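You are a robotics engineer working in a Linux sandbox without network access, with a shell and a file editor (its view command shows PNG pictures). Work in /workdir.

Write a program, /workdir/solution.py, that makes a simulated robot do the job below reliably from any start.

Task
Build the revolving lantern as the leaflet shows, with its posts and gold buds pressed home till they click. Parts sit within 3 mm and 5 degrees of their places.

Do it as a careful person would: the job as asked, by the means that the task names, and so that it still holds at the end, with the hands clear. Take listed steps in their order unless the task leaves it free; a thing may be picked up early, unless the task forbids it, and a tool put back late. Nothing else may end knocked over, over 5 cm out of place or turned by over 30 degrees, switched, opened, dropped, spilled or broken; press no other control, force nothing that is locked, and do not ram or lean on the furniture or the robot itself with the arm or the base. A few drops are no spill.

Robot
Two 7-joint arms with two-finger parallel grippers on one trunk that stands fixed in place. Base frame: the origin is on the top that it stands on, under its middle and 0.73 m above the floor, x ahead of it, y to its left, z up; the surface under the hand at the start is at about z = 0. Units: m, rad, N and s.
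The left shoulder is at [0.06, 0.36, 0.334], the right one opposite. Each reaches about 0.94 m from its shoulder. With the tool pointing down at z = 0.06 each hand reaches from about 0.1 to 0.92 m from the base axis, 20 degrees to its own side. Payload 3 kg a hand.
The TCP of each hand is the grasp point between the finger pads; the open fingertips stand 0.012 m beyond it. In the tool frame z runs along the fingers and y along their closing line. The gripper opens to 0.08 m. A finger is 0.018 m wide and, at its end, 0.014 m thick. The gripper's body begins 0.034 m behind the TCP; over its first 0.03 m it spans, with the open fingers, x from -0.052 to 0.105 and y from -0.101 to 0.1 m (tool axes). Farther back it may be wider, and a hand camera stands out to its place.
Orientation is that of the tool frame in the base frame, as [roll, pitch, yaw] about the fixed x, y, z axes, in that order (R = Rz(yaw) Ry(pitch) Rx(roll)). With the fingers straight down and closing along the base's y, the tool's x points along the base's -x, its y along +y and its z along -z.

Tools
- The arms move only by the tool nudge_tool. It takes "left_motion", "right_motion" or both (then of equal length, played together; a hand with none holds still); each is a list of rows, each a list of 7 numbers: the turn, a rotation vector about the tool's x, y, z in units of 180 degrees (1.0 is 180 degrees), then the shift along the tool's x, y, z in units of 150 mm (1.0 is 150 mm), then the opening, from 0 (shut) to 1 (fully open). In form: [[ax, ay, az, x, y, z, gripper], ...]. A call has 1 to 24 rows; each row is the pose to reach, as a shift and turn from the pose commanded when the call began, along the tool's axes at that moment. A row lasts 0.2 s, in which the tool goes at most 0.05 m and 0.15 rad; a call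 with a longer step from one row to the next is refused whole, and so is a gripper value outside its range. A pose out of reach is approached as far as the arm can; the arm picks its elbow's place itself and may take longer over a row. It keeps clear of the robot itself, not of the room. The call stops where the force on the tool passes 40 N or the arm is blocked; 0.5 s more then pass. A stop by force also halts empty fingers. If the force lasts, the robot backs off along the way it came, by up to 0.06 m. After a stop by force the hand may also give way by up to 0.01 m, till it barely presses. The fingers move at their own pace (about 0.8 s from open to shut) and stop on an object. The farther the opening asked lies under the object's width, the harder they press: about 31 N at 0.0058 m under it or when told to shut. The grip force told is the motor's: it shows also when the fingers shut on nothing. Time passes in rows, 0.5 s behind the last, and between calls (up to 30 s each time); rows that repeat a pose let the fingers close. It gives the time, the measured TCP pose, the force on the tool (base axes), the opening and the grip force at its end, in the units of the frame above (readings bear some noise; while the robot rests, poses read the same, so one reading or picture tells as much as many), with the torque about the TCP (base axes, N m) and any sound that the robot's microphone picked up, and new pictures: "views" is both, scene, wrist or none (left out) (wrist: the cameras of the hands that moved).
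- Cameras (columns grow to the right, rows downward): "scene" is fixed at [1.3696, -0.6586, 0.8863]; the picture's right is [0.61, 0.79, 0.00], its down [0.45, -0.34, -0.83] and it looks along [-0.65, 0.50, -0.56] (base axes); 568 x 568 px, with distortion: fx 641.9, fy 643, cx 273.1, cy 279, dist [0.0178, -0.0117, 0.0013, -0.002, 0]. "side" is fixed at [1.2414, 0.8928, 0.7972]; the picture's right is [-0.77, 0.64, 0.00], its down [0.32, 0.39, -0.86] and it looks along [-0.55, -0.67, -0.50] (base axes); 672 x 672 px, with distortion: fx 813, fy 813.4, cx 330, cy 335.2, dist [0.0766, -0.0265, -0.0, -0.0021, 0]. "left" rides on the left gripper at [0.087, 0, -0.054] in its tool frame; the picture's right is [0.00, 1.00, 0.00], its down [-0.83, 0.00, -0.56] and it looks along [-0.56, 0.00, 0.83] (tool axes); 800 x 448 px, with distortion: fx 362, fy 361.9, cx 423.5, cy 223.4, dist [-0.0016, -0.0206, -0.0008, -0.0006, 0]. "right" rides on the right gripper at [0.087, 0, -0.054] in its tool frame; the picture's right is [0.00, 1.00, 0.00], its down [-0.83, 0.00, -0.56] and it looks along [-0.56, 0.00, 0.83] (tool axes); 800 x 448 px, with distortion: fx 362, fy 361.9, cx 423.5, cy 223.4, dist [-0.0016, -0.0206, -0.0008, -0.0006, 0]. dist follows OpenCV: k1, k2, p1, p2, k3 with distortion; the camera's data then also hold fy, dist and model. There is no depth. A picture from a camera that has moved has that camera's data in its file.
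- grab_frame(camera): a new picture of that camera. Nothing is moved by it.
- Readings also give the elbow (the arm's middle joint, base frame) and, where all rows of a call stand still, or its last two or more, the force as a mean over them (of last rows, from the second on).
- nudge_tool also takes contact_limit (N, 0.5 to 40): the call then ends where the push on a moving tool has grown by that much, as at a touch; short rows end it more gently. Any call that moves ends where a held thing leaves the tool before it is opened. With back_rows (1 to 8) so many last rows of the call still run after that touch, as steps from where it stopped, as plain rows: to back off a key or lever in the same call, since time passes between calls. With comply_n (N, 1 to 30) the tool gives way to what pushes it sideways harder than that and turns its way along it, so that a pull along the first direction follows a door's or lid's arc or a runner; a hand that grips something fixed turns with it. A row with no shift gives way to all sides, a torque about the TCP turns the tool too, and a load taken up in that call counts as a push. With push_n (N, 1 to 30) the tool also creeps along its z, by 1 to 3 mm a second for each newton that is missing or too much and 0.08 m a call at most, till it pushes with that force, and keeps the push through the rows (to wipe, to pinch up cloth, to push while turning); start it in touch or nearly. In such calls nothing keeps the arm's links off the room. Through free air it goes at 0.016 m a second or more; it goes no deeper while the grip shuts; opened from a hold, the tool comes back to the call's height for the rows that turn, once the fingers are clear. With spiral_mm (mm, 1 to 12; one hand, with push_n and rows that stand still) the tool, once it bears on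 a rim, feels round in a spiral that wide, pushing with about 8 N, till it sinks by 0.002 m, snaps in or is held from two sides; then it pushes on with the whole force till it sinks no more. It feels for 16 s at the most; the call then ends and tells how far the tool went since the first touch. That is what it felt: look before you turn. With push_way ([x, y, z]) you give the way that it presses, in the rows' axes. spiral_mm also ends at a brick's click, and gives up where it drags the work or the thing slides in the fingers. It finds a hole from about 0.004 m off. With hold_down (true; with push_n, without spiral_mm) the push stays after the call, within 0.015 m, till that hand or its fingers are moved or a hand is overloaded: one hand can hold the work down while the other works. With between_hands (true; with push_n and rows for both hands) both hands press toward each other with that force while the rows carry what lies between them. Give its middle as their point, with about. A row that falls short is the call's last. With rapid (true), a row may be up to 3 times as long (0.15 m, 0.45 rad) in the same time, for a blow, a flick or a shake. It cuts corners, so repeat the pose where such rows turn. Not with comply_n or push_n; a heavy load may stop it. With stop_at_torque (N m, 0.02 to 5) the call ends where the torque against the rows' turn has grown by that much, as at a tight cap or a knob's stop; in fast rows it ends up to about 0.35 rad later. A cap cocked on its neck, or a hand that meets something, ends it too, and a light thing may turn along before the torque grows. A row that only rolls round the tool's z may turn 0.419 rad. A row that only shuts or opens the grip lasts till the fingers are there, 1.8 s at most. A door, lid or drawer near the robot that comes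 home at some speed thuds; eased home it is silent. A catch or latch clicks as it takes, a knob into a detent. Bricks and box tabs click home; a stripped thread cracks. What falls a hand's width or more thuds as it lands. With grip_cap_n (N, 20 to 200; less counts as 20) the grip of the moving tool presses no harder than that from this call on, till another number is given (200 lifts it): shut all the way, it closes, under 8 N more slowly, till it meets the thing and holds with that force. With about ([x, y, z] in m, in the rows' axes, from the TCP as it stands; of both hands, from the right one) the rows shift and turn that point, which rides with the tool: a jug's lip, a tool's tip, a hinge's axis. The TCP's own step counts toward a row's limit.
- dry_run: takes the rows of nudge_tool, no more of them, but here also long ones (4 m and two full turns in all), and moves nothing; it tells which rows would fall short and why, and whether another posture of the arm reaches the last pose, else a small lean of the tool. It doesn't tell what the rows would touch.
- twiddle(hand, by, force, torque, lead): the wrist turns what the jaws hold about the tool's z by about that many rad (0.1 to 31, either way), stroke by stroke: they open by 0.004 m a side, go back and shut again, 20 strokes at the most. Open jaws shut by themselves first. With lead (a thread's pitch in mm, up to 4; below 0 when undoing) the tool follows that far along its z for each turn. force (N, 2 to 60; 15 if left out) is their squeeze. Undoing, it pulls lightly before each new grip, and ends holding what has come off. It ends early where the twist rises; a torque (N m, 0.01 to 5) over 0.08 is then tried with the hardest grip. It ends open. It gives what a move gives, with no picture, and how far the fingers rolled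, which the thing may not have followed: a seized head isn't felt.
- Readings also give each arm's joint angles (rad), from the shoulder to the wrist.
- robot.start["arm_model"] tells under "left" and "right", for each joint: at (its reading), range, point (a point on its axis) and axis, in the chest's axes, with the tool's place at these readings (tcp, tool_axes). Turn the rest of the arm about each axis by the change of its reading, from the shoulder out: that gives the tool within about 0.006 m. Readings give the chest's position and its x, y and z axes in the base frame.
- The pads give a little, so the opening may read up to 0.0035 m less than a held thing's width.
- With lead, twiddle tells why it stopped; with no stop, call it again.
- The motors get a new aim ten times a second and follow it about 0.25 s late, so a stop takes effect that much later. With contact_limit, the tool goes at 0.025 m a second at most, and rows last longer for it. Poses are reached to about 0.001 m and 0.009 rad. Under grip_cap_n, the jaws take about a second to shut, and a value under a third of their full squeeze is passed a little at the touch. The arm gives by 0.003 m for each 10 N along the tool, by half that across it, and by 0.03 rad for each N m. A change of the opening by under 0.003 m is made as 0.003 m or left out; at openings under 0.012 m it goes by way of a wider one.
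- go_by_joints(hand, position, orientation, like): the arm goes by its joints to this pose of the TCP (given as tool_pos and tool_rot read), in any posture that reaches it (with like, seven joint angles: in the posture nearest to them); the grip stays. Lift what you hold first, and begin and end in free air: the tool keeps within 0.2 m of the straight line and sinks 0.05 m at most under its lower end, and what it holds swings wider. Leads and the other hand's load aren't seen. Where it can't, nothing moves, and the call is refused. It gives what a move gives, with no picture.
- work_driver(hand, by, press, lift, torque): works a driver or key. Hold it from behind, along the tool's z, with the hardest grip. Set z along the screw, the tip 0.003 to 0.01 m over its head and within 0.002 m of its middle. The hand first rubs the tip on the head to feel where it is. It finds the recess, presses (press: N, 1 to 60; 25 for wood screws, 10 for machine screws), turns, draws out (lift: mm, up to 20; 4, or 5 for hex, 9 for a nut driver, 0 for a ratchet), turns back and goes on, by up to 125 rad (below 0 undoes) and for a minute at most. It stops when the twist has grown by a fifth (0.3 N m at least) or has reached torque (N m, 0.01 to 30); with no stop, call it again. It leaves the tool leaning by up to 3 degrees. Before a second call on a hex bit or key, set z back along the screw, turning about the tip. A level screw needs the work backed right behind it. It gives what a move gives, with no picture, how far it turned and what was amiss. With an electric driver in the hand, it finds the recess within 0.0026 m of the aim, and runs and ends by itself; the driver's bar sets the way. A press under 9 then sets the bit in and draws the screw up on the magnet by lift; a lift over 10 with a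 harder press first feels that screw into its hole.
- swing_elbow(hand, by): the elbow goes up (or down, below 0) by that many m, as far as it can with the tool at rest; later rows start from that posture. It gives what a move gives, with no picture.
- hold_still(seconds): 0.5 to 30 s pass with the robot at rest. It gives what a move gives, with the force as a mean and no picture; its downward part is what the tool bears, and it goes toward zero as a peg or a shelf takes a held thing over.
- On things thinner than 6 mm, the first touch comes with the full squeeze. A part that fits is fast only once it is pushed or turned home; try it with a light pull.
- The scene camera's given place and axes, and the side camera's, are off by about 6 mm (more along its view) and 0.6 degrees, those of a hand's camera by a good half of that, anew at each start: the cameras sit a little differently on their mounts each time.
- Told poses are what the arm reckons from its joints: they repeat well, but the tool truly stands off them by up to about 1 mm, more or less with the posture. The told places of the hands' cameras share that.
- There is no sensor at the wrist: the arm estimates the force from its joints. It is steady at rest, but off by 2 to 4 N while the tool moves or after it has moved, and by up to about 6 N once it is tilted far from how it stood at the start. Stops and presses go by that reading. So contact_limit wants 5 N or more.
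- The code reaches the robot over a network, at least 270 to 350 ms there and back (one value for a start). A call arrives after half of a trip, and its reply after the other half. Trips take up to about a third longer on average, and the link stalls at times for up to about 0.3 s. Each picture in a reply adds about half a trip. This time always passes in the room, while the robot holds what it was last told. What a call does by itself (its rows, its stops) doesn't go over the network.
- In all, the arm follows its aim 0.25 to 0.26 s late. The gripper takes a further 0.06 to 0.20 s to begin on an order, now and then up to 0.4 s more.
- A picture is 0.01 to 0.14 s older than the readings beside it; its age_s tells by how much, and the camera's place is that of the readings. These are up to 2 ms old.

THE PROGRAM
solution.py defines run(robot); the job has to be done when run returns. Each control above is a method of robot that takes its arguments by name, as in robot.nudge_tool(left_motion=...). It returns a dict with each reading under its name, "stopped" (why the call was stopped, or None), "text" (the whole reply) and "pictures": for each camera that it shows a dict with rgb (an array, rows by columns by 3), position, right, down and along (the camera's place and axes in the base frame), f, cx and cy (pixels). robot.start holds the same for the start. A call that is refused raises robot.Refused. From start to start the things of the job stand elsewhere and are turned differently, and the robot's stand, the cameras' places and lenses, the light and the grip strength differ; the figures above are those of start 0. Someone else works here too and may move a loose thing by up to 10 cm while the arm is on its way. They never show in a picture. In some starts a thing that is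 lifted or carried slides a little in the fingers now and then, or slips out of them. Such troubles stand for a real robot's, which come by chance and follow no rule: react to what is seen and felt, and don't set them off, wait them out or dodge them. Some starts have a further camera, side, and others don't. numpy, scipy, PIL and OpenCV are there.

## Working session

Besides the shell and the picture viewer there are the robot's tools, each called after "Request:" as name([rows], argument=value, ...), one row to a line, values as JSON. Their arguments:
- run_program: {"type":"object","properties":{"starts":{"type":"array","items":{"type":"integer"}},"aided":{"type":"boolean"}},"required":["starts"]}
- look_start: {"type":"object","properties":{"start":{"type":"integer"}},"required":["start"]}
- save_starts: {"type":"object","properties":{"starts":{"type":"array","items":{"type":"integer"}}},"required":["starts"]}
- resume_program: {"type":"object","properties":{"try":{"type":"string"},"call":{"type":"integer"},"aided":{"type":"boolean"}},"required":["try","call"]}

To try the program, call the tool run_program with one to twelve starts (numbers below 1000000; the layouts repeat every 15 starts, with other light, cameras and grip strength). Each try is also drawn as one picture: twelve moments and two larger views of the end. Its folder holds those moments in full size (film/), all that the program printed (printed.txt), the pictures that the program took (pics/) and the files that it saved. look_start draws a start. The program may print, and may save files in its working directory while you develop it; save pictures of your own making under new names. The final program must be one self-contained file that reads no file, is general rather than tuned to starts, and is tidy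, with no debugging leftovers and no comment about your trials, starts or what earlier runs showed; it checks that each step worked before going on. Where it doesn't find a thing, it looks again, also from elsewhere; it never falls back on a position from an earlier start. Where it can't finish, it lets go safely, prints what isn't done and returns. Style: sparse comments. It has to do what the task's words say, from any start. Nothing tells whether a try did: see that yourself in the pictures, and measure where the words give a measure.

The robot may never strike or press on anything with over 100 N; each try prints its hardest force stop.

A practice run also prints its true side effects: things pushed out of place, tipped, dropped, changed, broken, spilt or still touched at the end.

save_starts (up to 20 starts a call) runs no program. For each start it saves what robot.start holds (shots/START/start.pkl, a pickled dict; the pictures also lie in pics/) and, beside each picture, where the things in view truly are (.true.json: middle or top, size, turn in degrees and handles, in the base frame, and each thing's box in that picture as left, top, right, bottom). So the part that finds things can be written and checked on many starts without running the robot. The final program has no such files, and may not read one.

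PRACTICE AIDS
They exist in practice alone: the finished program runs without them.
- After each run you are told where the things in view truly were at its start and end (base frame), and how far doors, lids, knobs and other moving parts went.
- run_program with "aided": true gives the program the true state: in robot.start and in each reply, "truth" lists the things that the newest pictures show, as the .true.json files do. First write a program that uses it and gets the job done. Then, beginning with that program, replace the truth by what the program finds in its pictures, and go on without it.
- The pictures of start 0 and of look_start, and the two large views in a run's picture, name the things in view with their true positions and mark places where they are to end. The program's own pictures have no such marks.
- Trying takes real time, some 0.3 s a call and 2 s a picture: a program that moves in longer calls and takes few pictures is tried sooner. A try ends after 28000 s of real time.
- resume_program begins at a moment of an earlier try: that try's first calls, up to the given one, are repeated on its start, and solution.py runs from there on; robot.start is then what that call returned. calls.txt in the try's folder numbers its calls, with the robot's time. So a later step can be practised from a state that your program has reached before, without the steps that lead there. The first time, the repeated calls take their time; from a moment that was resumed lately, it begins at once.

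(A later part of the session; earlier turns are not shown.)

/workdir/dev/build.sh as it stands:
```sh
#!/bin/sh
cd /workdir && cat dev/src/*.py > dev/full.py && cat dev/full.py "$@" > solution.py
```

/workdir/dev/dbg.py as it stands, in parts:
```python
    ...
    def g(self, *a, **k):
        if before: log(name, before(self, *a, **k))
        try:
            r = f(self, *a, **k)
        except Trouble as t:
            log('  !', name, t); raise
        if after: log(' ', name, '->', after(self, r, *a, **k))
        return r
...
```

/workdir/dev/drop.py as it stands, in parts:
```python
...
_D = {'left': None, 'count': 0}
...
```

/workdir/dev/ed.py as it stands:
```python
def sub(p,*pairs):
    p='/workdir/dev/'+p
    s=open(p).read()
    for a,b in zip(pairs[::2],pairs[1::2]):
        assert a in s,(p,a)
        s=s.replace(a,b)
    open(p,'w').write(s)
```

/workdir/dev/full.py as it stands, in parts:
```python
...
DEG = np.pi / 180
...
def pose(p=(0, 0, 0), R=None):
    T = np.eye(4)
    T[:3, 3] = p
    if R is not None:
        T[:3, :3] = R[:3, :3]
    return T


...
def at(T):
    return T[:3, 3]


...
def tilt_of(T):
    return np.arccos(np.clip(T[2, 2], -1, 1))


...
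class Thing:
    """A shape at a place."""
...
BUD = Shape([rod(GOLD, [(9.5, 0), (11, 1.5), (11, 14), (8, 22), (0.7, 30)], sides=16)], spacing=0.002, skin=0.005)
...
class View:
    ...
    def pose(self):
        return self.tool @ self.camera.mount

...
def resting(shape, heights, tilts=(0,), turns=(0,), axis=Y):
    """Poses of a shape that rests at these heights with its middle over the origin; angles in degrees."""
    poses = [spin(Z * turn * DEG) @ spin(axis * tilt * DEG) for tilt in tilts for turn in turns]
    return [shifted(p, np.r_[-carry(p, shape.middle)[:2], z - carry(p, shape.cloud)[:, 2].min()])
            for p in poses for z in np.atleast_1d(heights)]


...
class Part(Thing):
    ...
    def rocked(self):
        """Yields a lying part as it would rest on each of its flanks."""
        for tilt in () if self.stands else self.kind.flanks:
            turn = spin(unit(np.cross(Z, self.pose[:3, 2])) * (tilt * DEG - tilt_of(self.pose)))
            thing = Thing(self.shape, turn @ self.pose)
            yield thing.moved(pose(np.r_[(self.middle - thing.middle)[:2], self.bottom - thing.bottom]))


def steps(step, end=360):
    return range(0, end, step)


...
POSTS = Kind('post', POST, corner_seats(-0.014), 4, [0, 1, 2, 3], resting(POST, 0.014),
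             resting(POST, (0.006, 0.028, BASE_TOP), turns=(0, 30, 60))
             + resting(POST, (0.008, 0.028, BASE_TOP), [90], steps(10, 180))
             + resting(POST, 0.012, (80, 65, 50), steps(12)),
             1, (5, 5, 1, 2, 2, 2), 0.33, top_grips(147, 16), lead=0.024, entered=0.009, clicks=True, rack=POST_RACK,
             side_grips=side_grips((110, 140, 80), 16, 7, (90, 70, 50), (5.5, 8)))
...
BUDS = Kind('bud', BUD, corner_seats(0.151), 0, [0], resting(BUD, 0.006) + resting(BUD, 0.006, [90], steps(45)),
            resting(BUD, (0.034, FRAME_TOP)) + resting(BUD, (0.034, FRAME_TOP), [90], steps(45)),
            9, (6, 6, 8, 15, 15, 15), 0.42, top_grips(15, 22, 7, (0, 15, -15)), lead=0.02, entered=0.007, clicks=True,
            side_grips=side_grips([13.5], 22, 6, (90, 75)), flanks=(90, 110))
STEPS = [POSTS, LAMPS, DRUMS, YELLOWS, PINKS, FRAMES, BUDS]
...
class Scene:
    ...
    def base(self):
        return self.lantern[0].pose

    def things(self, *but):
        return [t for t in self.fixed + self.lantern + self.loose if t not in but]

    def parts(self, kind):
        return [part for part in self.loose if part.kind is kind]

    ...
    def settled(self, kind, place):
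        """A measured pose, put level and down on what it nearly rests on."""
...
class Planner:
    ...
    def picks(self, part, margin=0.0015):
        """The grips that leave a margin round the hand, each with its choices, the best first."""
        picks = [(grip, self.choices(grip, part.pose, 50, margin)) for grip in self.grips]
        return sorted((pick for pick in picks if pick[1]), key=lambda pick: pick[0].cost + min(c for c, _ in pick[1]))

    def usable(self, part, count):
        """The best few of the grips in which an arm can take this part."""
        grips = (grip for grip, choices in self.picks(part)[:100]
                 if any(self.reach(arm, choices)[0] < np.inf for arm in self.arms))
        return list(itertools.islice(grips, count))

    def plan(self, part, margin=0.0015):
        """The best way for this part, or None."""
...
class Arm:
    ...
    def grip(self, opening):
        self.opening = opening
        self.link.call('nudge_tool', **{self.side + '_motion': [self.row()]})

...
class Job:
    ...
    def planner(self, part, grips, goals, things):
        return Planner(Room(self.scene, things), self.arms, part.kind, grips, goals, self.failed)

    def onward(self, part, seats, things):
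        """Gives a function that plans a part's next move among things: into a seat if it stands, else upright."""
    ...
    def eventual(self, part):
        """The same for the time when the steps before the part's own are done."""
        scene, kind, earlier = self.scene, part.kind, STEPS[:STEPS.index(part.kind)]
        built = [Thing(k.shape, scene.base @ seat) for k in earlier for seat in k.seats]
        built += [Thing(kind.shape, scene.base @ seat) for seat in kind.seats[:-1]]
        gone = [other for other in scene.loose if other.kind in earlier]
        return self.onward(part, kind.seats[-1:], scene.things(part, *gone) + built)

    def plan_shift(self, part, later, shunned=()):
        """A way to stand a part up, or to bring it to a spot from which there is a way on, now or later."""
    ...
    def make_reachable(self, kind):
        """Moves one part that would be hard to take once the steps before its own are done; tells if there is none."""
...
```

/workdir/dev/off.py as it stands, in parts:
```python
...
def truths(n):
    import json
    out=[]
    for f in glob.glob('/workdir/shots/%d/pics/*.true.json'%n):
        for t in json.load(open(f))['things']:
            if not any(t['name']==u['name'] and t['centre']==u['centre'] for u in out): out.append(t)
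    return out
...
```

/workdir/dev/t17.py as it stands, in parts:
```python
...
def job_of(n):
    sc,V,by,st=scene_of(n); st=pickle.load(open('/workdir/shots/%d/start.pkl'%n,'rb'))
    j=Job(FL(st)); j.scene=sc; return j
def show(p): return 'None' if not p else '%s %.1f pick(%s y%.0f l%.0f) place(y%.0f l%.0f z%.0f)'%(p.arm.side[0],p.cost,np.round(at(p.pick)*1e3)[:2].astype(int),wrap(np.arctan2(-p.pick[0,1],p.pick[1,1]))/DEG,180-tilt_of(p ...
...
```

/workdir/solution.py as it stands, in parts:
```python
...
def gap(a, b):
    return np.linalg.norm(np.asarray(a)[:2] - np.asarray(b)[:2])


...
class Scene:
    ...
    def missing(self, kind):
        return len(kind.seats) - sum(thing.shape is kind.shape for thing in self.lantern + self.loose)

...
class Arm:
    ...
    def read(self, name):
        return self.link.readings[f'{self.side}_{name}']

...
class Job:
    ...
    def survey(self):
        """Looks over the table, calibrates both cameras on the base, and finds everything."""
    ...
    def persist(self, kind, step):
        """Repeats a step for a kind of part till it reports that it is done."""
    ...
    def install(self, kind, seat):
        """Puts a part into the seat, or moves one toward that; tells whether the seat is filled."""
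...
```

```bash
cd /workdir/dev; grep -A12 -E "layout (8|10)$" /tmp/x1.txt | cut -c1-160; diff -r src src_run030 | head -150
```

```text
== layout 8
  shift bud l 9.7 pick([497 118] y150 l0) place(y45 l0 z27) [541. 165.  23.]
  shift bud l 9.8 pick([444 128] y176 l0) place(y-90 l0 z27) [430. 139.  23.]
  shift bud l 12.2 pick([345 138] y-180 l0) place(y-19 l0 z27) [601. 325.  23.]
  ins lamp r 2.4 pick([ 616 -206] y0 l0) place(y90 l0 z137)
  ins bud l 6.5 pick([430 153] y-90 l0) place(y90 l90 z204)
  ins bud l 5.5 pick([531 155] y45 l0) place(y60 l90 z204)
  shift bud l 7.0 pick([592 315] y45 l0) place(y90 l90 z203) [475.  20. 190.]
  ins bud r 5.2 pick([475  20] y90 l0) place(y90 l0 z206)
Trying again: the bud is out of reach.
FAIL []
  t 68.8
== layout 9
--
== layout 10
  shift bud l 11.2 pick([506 191] y160 l0) place(y2 l0 z27) [575. 295.  23.]
  ins lamp r 2.6 pick([ 588 -109] y75 l0) place(y90 l0 z136)
  ins bud l 6.5 pick([504 261] y-91 l0) place(y90 l90 z204)
  ins bud l 5.5 pick([589 295] y-180 l0) place(y75 l90 z204)
  shift bud l 7.9 pick([465 312] y-61 l0) place(y-90 l90 z203) [475. 122. 189.]
  ins bud l 4.9 pick([475 122] y-90 l0) place(y-90 l0 z205)
Trying again: the bud is out of reach.
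FAIL []
  t 58.2
== layout 11
  shift bud l 13.9 pick([657 383] y-180 l0) place(y-27 l0 z27) [600. 406.  23.]
  shift bud l 10.6 pick([605  15] y-40 l0) place(y-45 l0 z29) [561. 244.  23.]
diff -r src/f_kit.py src_run030/f_kit.py
24c24
< def side_grips(heights, widths, play, pitches, backs=(3.5, 6), yaws=(0,)):
---
> def side_grips(heights, width, play, pitches, backs=(3.5, 6), yaws=(0,)):
29,30c29
<             for (height, width), pitch, s, back, yaw
<             in itertools.product(np.broadcast(heights, widths), pitches, (1, -1), backs, yaws)]
---
>             for height, pitch, s, back, yaw in itertools.product(heights, pitches, (1, -1), backs, yaws)]
36,37c35
<         return side_grips((84, 64, 104, 44, 124, 24, 146, 2, 168), [16] * 7 + [10, 7], 5,
<                           (90, 72, 55), (6, 9), (0, 12, -12, 22, -22))
---
>         return side_grips((84, 64, 104, 44, 124, 24, 146), 16, 5, (90, 72, 55), (6, 9), (0, 12, -12, 22, -22))
73d70
<     flanks: tuple = (90,)   # its tilts when it lies, in degrees
99,109d95
<     @property
<     def grips(self):
<         return self.kind.grips if self.stands else [*self.kind.side_grips, *tight_grips(self)]
< 
<     def rocked(self):
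<         """Yields a lying part as it would rest on each of its flanks."""
<         for tilt in () if self.stands else self.kind.flanks:
<             turn = spin(unit(np.cross(Z, self.pose[:3, 2])) * (tilt * DEG - tilt_of(self.pose)))
<             thing = Thing(self.shape, turn @ self.pose)
<             yield thing.moved(pose(np.r_[(self.middle - thing.middle)[:2], self.bottom - thing.bottom]))
< 
137c123
<              side_grips=side_grips((52, 60), 16, 8, (90, 84, 78, 70, 60)), flanks=(90, 100.3))
---
>              side_grips=side_grips((52, 60), 16, 8, (90, 84, 78, 70, 60)))
151c137
<             side_grips=side_grips([13.5], 22, 6, (90, 75)), flanks=(90, 110))
---
>             side_grips=side_grips([13.5], 22, 6, (90, 75)))
diff -r src/g_scene.py src_run030/g_scene.py
132c132
<         tilt = min((*map(tilt_of, kind.stances), *np.radians(kind.flanks)), key=lambda t: abs(t - tilt_of(place)))
---
>         tilt = min(map(tilt_of, kind.stances), key=lambda t: abs(t - tilt_of(place)))
150,151c150,151
<     def free_places(self, part, stances, shunned=()):
<         """Roomy places on the tray and table for a part in these stances, far from shunned things; the best first."""
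---
>     def free_places(self, part, stances):
>         """Roomy places on the tray and the table for a part in these stances, the best first."""
155,156d154
<         for thing in shunned:
<             grid = grid[cKDTree(thing.cloud[:, :2]).query(grid[:, :2])[0] > 0.15 + part.shape.radius]
232,235d229
< 
< 
< def foremost(plans):
<     return next(filter(None, plans), None)
diff -r src/i_job.py src_run030/i_job.py
127,136c127,133
<         """Measures where a part is; fits that leave it resting on a face are preferred."""
<         kind, others = part.kind, self.scene.things(part)
<         move, share = refit([part], views, others, kind.nearby)
<         fits = [(share - 0.1, share, part.moved(move))]
<         for guess in () if kind.rack else (part, *part.rocked()):
<             move, share = refit([guess], views, others, np.minimum(kind.nearby, (4, 4, 0.5, 0.1, 0.1, 8)))
<             fits.append((share, share, guess.moved(move)))
<         _, share, seen = max(fits, key=lambda f: f[0])
<         newest = outlines([seen], views[-1:], others)
<         if share < 0.5 * kind.least or support(newest) < 0.15 and sum(line.length.sum() for line in newest) > 120:
---
>         others = self.scene.things(part)
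>         move, share = refit([part], views, others, part.kind.nearby)
>         if not part.kind.rack:
>             slid = refit([part], views, others, np.minimum(part.kind.nearby, (4, 4, 0.5, 0.1, 0.1, 8)))
>             move, share = slid if slid[1] > share - 0.1 else (move, share)
>         newest = outlines([part.moved(move)], views[-1:], others)
>         if share < 0.5 * part.kind.least or support(newest) < 0.15 and sum(line.length.sum() for line in newest) > 120:
138c135
<         part.pose = self.scene.settled(kind, seen.pose)
---
>         part.pose = self.scene.settled(part.kind, move @ part.pose)
317,319c314,316
<         grip = self.plan.grip
<         if arm.load.kind is POSTS and arm.width < grip.width - 0.005:  # it has slid down and hangs by its peg
<             arm.load.pose = arm.grasp = inv(shifted(grip.pose, Z * (0.174 - at(grip.pose)[2])))
---
>         if arm.load.kind is POSTS and arm.width < 0.011:  # it has slid down and hangs by its peg
>             grip = self.plan.grip.pose
>             arm.load.pose = arm.grasp = inv(shifted(grip, Z * (0.174 - at(grip)[2])))
358,366c355
<     def eventual(self, part):
<         """The same for the time when the steps before the part's own are done."""
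<         scene, kind, earlier = self.scene, part.kind, STEPS[:STEPS.index(part.kind)]
<         built = [Thing(k.shape, scene.base @ seat) for k in earlier for seat in k.seats]
<         built += [Thing(kind.shape, scene.base @ seat) for seat in kind.seats[:-1]]
<         gone = [other for other in scene.loose if other.kind in earlier]
<         return self.onward(part, kind.seats[-1:], scene.things(part, *gone) + built)
< 
<     def plan_shift(self, part, later, shunned=()):
---
>     def plan_shift(self, part, later):
370c359
<             stances, ways = [pose()], [later]
---
>             grips, stances, ways = kind.grips, [pose()], [later]
376,378c365,367
<             flank = min(kind.flanks, key=lambda tilt: abs(tilt * DEG - tilt_of(part.pose)))
<             stances, ways = resting(kind.shape, 0, [flank], steps(45)), [later, now]
<         mover = self.planner(part, part.grips, [], things)
---
>             stances = resting(kind.shape, 0, [tilt_of(part.pose) / DEG], steps(45))
>             grips, ways = [*kind.side_grips, *tight_grips(part)], [later, now]
>         mover = self.planner(part, grips, [], things)
381c370
<         for place in self.scene.free_places(part, stances, shunned) if mover.grips else ():
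---
>         for place in self.scene.free_places(part, stances) if mover.grips else ():
384c373
<             then = plan and foremost(way(Part(kind, place), 0.004) for way in ways)
---
>             then = plan and next(filter(None, (way(Part(kind, place), 0.004) for way in ways)), None)
392,399d380
<     def plan_clearing(self, part):
<         """A way to move off one of the neighbours that leave the hand no room at a part."""
<         near = [p for p in self.scene.loose if p is not part and not p.kind.rack and gap(p.middle, part.middle) < 0.25]
<         near.sort(key=lambda other: gap(other.middle, part.middle))
<         for count, other in enumerate(near, 1):
<             if self.planner(part, part.grips, [], self.scene.things(part, *near[:count])).usable(part, 1):
<                 return foremost(self.plan_shift(p, self.eventual(p), [part]) for p in near[:count][::-1])
< 
437c418
<         plan = plan or foremost(itertools.starmap(self.plan_shift, ways)) or foremost(map(self.plan_clearing, parts))
---
>         plan = plan or next(filter(None, itertools.starmap(self.plan_shift, ways)), None)
444,445c425,430
<         for part in self.scene.parts(kind):
<             later = self.eventual(part)
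---
>         scene, earlier = self.scene, STEPS[:STEPS.index(kind)]
>         built = [Thing(k.shape, scene.base @ seat) for k in earlier for seat in k.seats]
>         built += [Thing(kind.shape, scene.base @ seat) for seat in kind.seats[:-1]]
>         gone = [part for part in scene.loose if part.kind in earlier]
>         for part in scene.parts(kind):
>             later = self.onward(part, kind.seats[-1:], scene.things(part, *gone) + built)
```

```bash
cd /workdir/dev && cat > t56.py <<'EOF'
from t17 import *
n=int(sys.argv[1]); j=job_of(n); sc=j.scene
def shift(plan):
    print('  shift',plan.part.kind.name,show(plan),np.round(at(plan.place@inv(plan.grip.pose))*1e3)); plan.part.pose=sc.settled(plan.part.kind,plan.place@inv(plan.grip.pose))
j.shift=shift
print([(np.round(p.middle*1e3).tolist(),round(tilt_of(p.pose)/DEG)) for p in sc.parts(BUDS)])
for _ in range(8):
    if j.make_reachable(BUDS): break
for p in sc.parts(BUDS): print(np.round(p.middle*1e3),np.round(p.pose[:3,2],2),show(j.eventual(p)(p,0.003)),'|',show(j.eventual(p)(p)))
for k in STEPS[:-1]:
    for seat in k.seats: sc.loose.remove(sc.parts(k)[0]); sc.lantern.append(Thing(k.shape,sc.base@seat))
for seat in BUDS.seats[:3]: sc.lantern.append(Thing(BUD,sc.base@seat))
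B=sc.parts(BUDS)
for p in B:
    sc.loose=[p]; seat=BUDS.seats[-1]; grips=[*BUDS.grips,*BUDS.side_grips]
    way=j.onward(p,[seat],sc.things(p))
    print(np.round(p.middle*1e3),show(j.planner(p,grips,[sc.base@seat],sc.things(p)).plan(p)),'|',show(way(p)),'|',show(j.plan_shift(p,way)))
EOF
(python3 t56.py 8 > /tmp/x0.txt 2>&1 & python3 t56.py 10 > /tmp/x1.txt 2>&1; wait); cat /tmp/x0.txt /tmp/x1.txt
```

```text
[([499.0, 117.0, 23.0], 90), ([446.0, 128.0, 23.0], 90), ([341.0, 140.0, 23.0], 90), ([657.0, 8.0, 10.0], 113)]
  shift bud l 9.7 pick([497 118] y150 l0) place(y45 l0 z27) [541. 165.  23.]
  shift bud l 9.8 pick([444 128] y176 l0) place(y-90 l0 z27) [430. 139.  23.]
  shift bud l 12.2 pick([345 138] y-180 l0) place(y-19 l0 z27) [601. 325.  23.]
[530. 154.  23.] [-0.71 -0.71  0.  ] l 6.8 pick([531 155] y45 l0) place(y90 l90 z203) | l 6.8 pick([531 155] y45 l0) place(y90 l90 z203)
[430. 154.  23.] [0. 1. 0.] l 7.0 pick([430 153] y-90 l0) place(y90 l90 z203) | l 7.0 pick([430 153] y-90 l0) place(y90 l90 z203)
[591. 314.  23.] [-0.71 -0.71  0.  ] l 7.0 pick([592 315] y45 l0) place(y90 l90 z203) | l 7.0 pick([592 315] y45 l0) place(y90 l90 z203)
[657.   8.  10.] [ 0.18 -0.9  -0.39] None | None
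[530. 154.  23.] None | l 6.8 pick([531 155] y45 l0) place(y90 l90 z203) | l 6.8 pick([531 155] y45 l0) place(y90 l90 z203)
[430. 154.  23.] r 8.7 pick([430 154] y90 l15) place(y90 l75 z206) | l 7.0 pick([430 153] y-90 l0) place(y90 l90 z203) | l 7.0 pick([430 153] y-90 l0) place(y90 l90 z203)
[591. 314.  23.] None | l 7.0 pick([592 315] y45 l0) place(y90 l90 z203) | l 7.0 pick([592 315] y45 l0) place(y90 l90 z203)
[657.   8.  10.] None | None | None
[([465.0, 311.0, 23.0], 90), ([500.0, 194.0, 23.0], 90), ([504.0, 263.0, 23.0], 90), ([674.0, 135.0, 10.0], 108)]
  shift bud l 11.2 pick([506 191] y160 l0) place(y2 l0 z27) [575. 295.  23.]
[465. 311.  23.] [ 0.48 -0.88  0.  ] l 7.9 pick([465 312] y-61 l0) place(y-90 l90 z203) | l 7.9 pick([465 312] y-61 l0) place(y-90 l90 z203)
[590. 295.  23.] [1. 0. 0.] l 6.9 pick([589 295] y-180 l0) place(y90 l90 z203) | l 6.9 pick([589 295] y-180 l0) place(y90 l90 z203)
[504. 263.  23.] [0.02 1.   0.  ] l 6.5 pick([504 261] y-91 l0) place(y90 l90 z203) | l 6.5 pick([504 261] y-91 l0) place(y90 l90 z203)
[674. 135.  10.] [-0.37  0.87 -0.31] None | None
[465. 311.  23.] None | l 7.9 pick([465 312] y-61 l0) place(y-90 l90 z203) | l 7.9 pick([465 312] y-61 l0) place(y-90 l90 z203)
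[590. 295.  23.] l 6.1 pick([589 295] y-180 l0) place(y-90 l90 z204) | l 6.9 pick([589 295] y-180 l0) place(y90 l90 z203) | l 6.9 pick([589 295] y-180 l0) place(y90 l90 z203)
[504. 263.  23.] l 5.7 pick([504 261] y-91 l0) place(y-90 l90 z204) | l 6.5 pick([504 261] y-91 l0) place(y90 l90 z203) | l 6.5 pick([504 261] y-91 l0) place(y90 l90 z203)
[674. 135.  10.] None | None | None
```

```bash
cd /workdir/dev && cat > t57.py <<'EOF'
from t17 import *
n=int(sys.argv[1]); j=job_of(n); sc=j.scene
p=sc.parts(BUDS)[3]
print([ (t['centre'],t['tilt']) for t in truths(n) if 'bud' in t['name']])
for tilt in (None,90,110):
    if tilt:
        BUDS.flanks=(tilt,); p.pose=next(p.rocked()).pose
    BUDS.flanks=(90,110)
    mover=j.planner(p,p.grips,[],sc.things(p)); pk=mover.picks(p); us=mover.usable(p,8)
    print(tilt,np.round(p.middle*1e3,1),p.bottom,'picks',len(pk),'usable',len(us),[g.rough for g in us])
    for fl in (90,110,tilt_of(p.pose)/DEG):
        BUDS.flanks=(fl,); t0=time.time()
        print('   ',fl,show(j.plan_shift(p,j.eventual(p))),time.time()-t0)
EOF
(python3 t57.py 8 > /tmp/x0.txt 2>&1 & python3 t57.py 10 > /tmp/x1.txt 2>&1; wait); cat /tmp/x0.txt /tmp/x1.txt; grep -h "shift bud" ../runs/0{27,30}_start1118/log.txt ../runs/030_start1120/log.txt 2>/dev/null| cut -c1-150; grep -h "survey ->" ../runs/030_start11{18,20}/log.txt | grep -o "('bud'.*"
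```

```text
[([0.499, 0.118, 0.023], 90), ([0.658, 0.009, 0.01], 110), ([0.446, 0.129, 0.023], 90), ([0.342, 0.141, 0.023], 90)]
None [656.9   7.9  10.2] 0.0 picks 94 usable 8 [True, True, True, True, True, True, True, True]
    90 None 4.406165838241577
    110 None 5.859720468521118
    112.86544528312852 l 13.0 pick([659  10] y-180 l0) place(y-101 l0 z26) 5.001481533050537
90 [656.9   7.9  11.1] 1.734723475976807e-18 picks 345 usable 8 [True, True, True, True, True, True, True, True]
    90 l 11.7 pick([657   8] y10 l0) place(y-46 l0 z26) 5.369758129119873
    110 None 4.487699747085571
    90.0 l 11.7 pick([657   8] y10 l0) place(y-46 l0 z26) 5.791051864624023
110 [656.9   7.9  10.1] 1.734723475976807e-18 picks 97 usable 8 [True, True, True, True, True, True, True, True]
    90 None 4.4423322677612305
    110 l 13.0 pick([659  10] y-180 l0) place(y-101 l0 z27) 5.229083776473999
    110.0 l 13.0 pick([659  10] y-180 l0) place(y-101 l0 z27) 5.119488716125488
[([0.466, 0.31, 0.023], 90), ([0.5, 0.194, 0.023], 90), ([0.673, 0.135, 0.01], 110), ([0.504, 0.262, 0.023], 90)]
None [673.7 135.4  10.2] 0.0 picks 826 usable 8 [True, True, True, True, True, True, True, True]
    90 None 4.992933034896851
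    110 None 5.056269407272339
    108.17204097806587 l 11.6 pick([672 133] y-170 l0) place(y-148 l0 z25) 10.181357145309448
90 [673.7 135.4  11.1] 1.734723475976807e-18 picks 1180 usable 8 [True, True, True, True, False, True, False, True]
    90 l 12.5 pick([670 134] y-170 l0) place(y167 l0 z27) 11.42597484588623
    110 l 12.0 pick([674 134] y-67 l0) place(y-45 l20 z28) 7.205199718475342
    90.0 l 12.5 pick([670 134] y-170 l0) place(y167 l0 z27) 11.115764856338501
110 [673.7 135.4  10.1] 0.0 picks 775 usable 8 [True, True, True, True, True, True, True, True]
    90 None 4.981191158294678
    110 l 12.3 pick([672 133] y-170 l0) place(y-148 l0 z27) 9.909781217575073
    110.0 l 12.3 pick([672 133] y-170 l0) place(y-148 l0 z27) 10.06009554862976
  45   82.1  40.0 shift bud left cost 10.6 pick([497.4 119.7  26.6] y150 l0) place([531.1 156.7  26.6] y45 l0)
  63  152.4  50.7 shift bud left cost 9.6 pick([443.8 130.   26.6] y176 l0) place([449.  154.5  26.6] y-135 l0)
  87  212.3  63.3 shift bud left cost 12.6 pick([344.6 139.6  27.1] y-180 l0) place([587.  318.9  27.1] y-21 l0)
 108  265.1  71.5 shift bud left cost 12.6 pick([659.6  11.9  15. ] y-180 l0) place([588.5 317.9  27. ] y-99 l0)
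 133  321.4  88.2 shift bud left cost 10.4 pick([439.1 110.7  26.6] y-10 l0) place([449.  156.6  26.6] y-45 l0)
 151  373.7 104.8 shift bud left cost 11.6 pick([402.2  89.8  26.6] y62 l0) place([351.6 115.5  26.6] y-180 l0)
  44   73.1  49.6 shift bud left cost 11.4 pick([505.8 190.8  27. ] y160 l0) place([582.4 295.2  27. ] y2 l0)
  62  138.6  72.4 shift bud left cost 11.6 pick([671.3 132.9  13.4] y-170 l0) place([588.5 372.4  25.4] y-149 l0)
 404  868.7 140.0 shift bud left cost 7.1 pick([587.  374.5  28.5] y-45 l17) place([473.8 125.4 203.6] y90 l90)
 452  973.4 150.7 shift bud left cost 8.0 pick([464.3 311.6  26.6] y-61 l0) place([474.5 123.7 203. ] y-90 l90)
('bud', [499, 119, 23], 90), ('bud', [445, 130, 23], 90), ('bud', [341, 141, 23], 90), ('bud', [658, 10, 10], 110)]
('bud', [465, 310, 23], 90), ('bud', [499, 193, 23], 90), ('bud', [503, 262, 23], 90), ('bud', [673, 135, 10], 107)]
```

```bash
cd /workdir/dev && cat > e1.py <<'EOF'
from ed import sub
sub('src/i_job.py', '''            flank = min(kind.flanks, key=lambda tilt: abs(tilt * DEG - tilt_of(part.pose)))
            stances, ways = resting(kind.shape, 0, [flank], steps(45)), [later, now]
''', '''            tilt = 90 if kind is POSTS else tilt_of(part.pose) / DEG
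            stances, ways = resting(kind.shape, 0, [tilt], steps(45)), [later, now]
''')
EOF
python3 e1.py; (timeout 560 python3 t17.py 8 0 3 6 > /tmp/x0.txt 2>&1 & timeout 560 python3 t17.py 10 9 11 13 > /tmp/x1.txt 2>&1; wait); cat /tmp/x0.txt /tmp/x1.txt | grep -E "layout|FAIL|Trying|  t "
```

```text
== layout 8
  t 75.6
== layout 0
  t 65.8
== layout 3
  t 64.1
== layout 6
  t 66.1
== layout 10
  t 72.6
== layout 9
  t 50.0
== layout 11
  t 57.7
== layout 13
  t 75.3
```

```bash
cd /workdir && cat > dev/drop_post.py <<'EOF'
def _want(job, plan):
    if 'index' not in _D: _D['index'] = int(_D['rng'].integers(4))
    return plan.part.kind is POSTS and plan.part.stands and _D['count'] < 1 and len(job.scene.lantern) - 1 >= _D['index']
def _arm_drop(job, kind):
    _D['left'] = _D['rng'].uniform(0.08, 0.12 + gap(at(job.scene.base), at(job.scene.parts(POSTS)[0].pose)) * 0.3 + 0.35)
def _build(self):
    self.survey()
    for seat in POSTS.seats:
        self.persist(POSTS, lambda: self.install(POSTS, seat))
        if _D['count'] and all(p.stands for p in self.scene.parts(POSTS)) and not self.scene.missing(POSTS) and all(abs(at(p.pose)[0]-.55)<.01 for p in self.scene.parts(POSTS)): break
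Job.build = _build
EOF
dev/build.sh dev/dbg.py dev/drop.py dev/drop_post.py && python3 -c "import ast;ast.parse(open('solution.py').read())"
```

```text
(no output)
```

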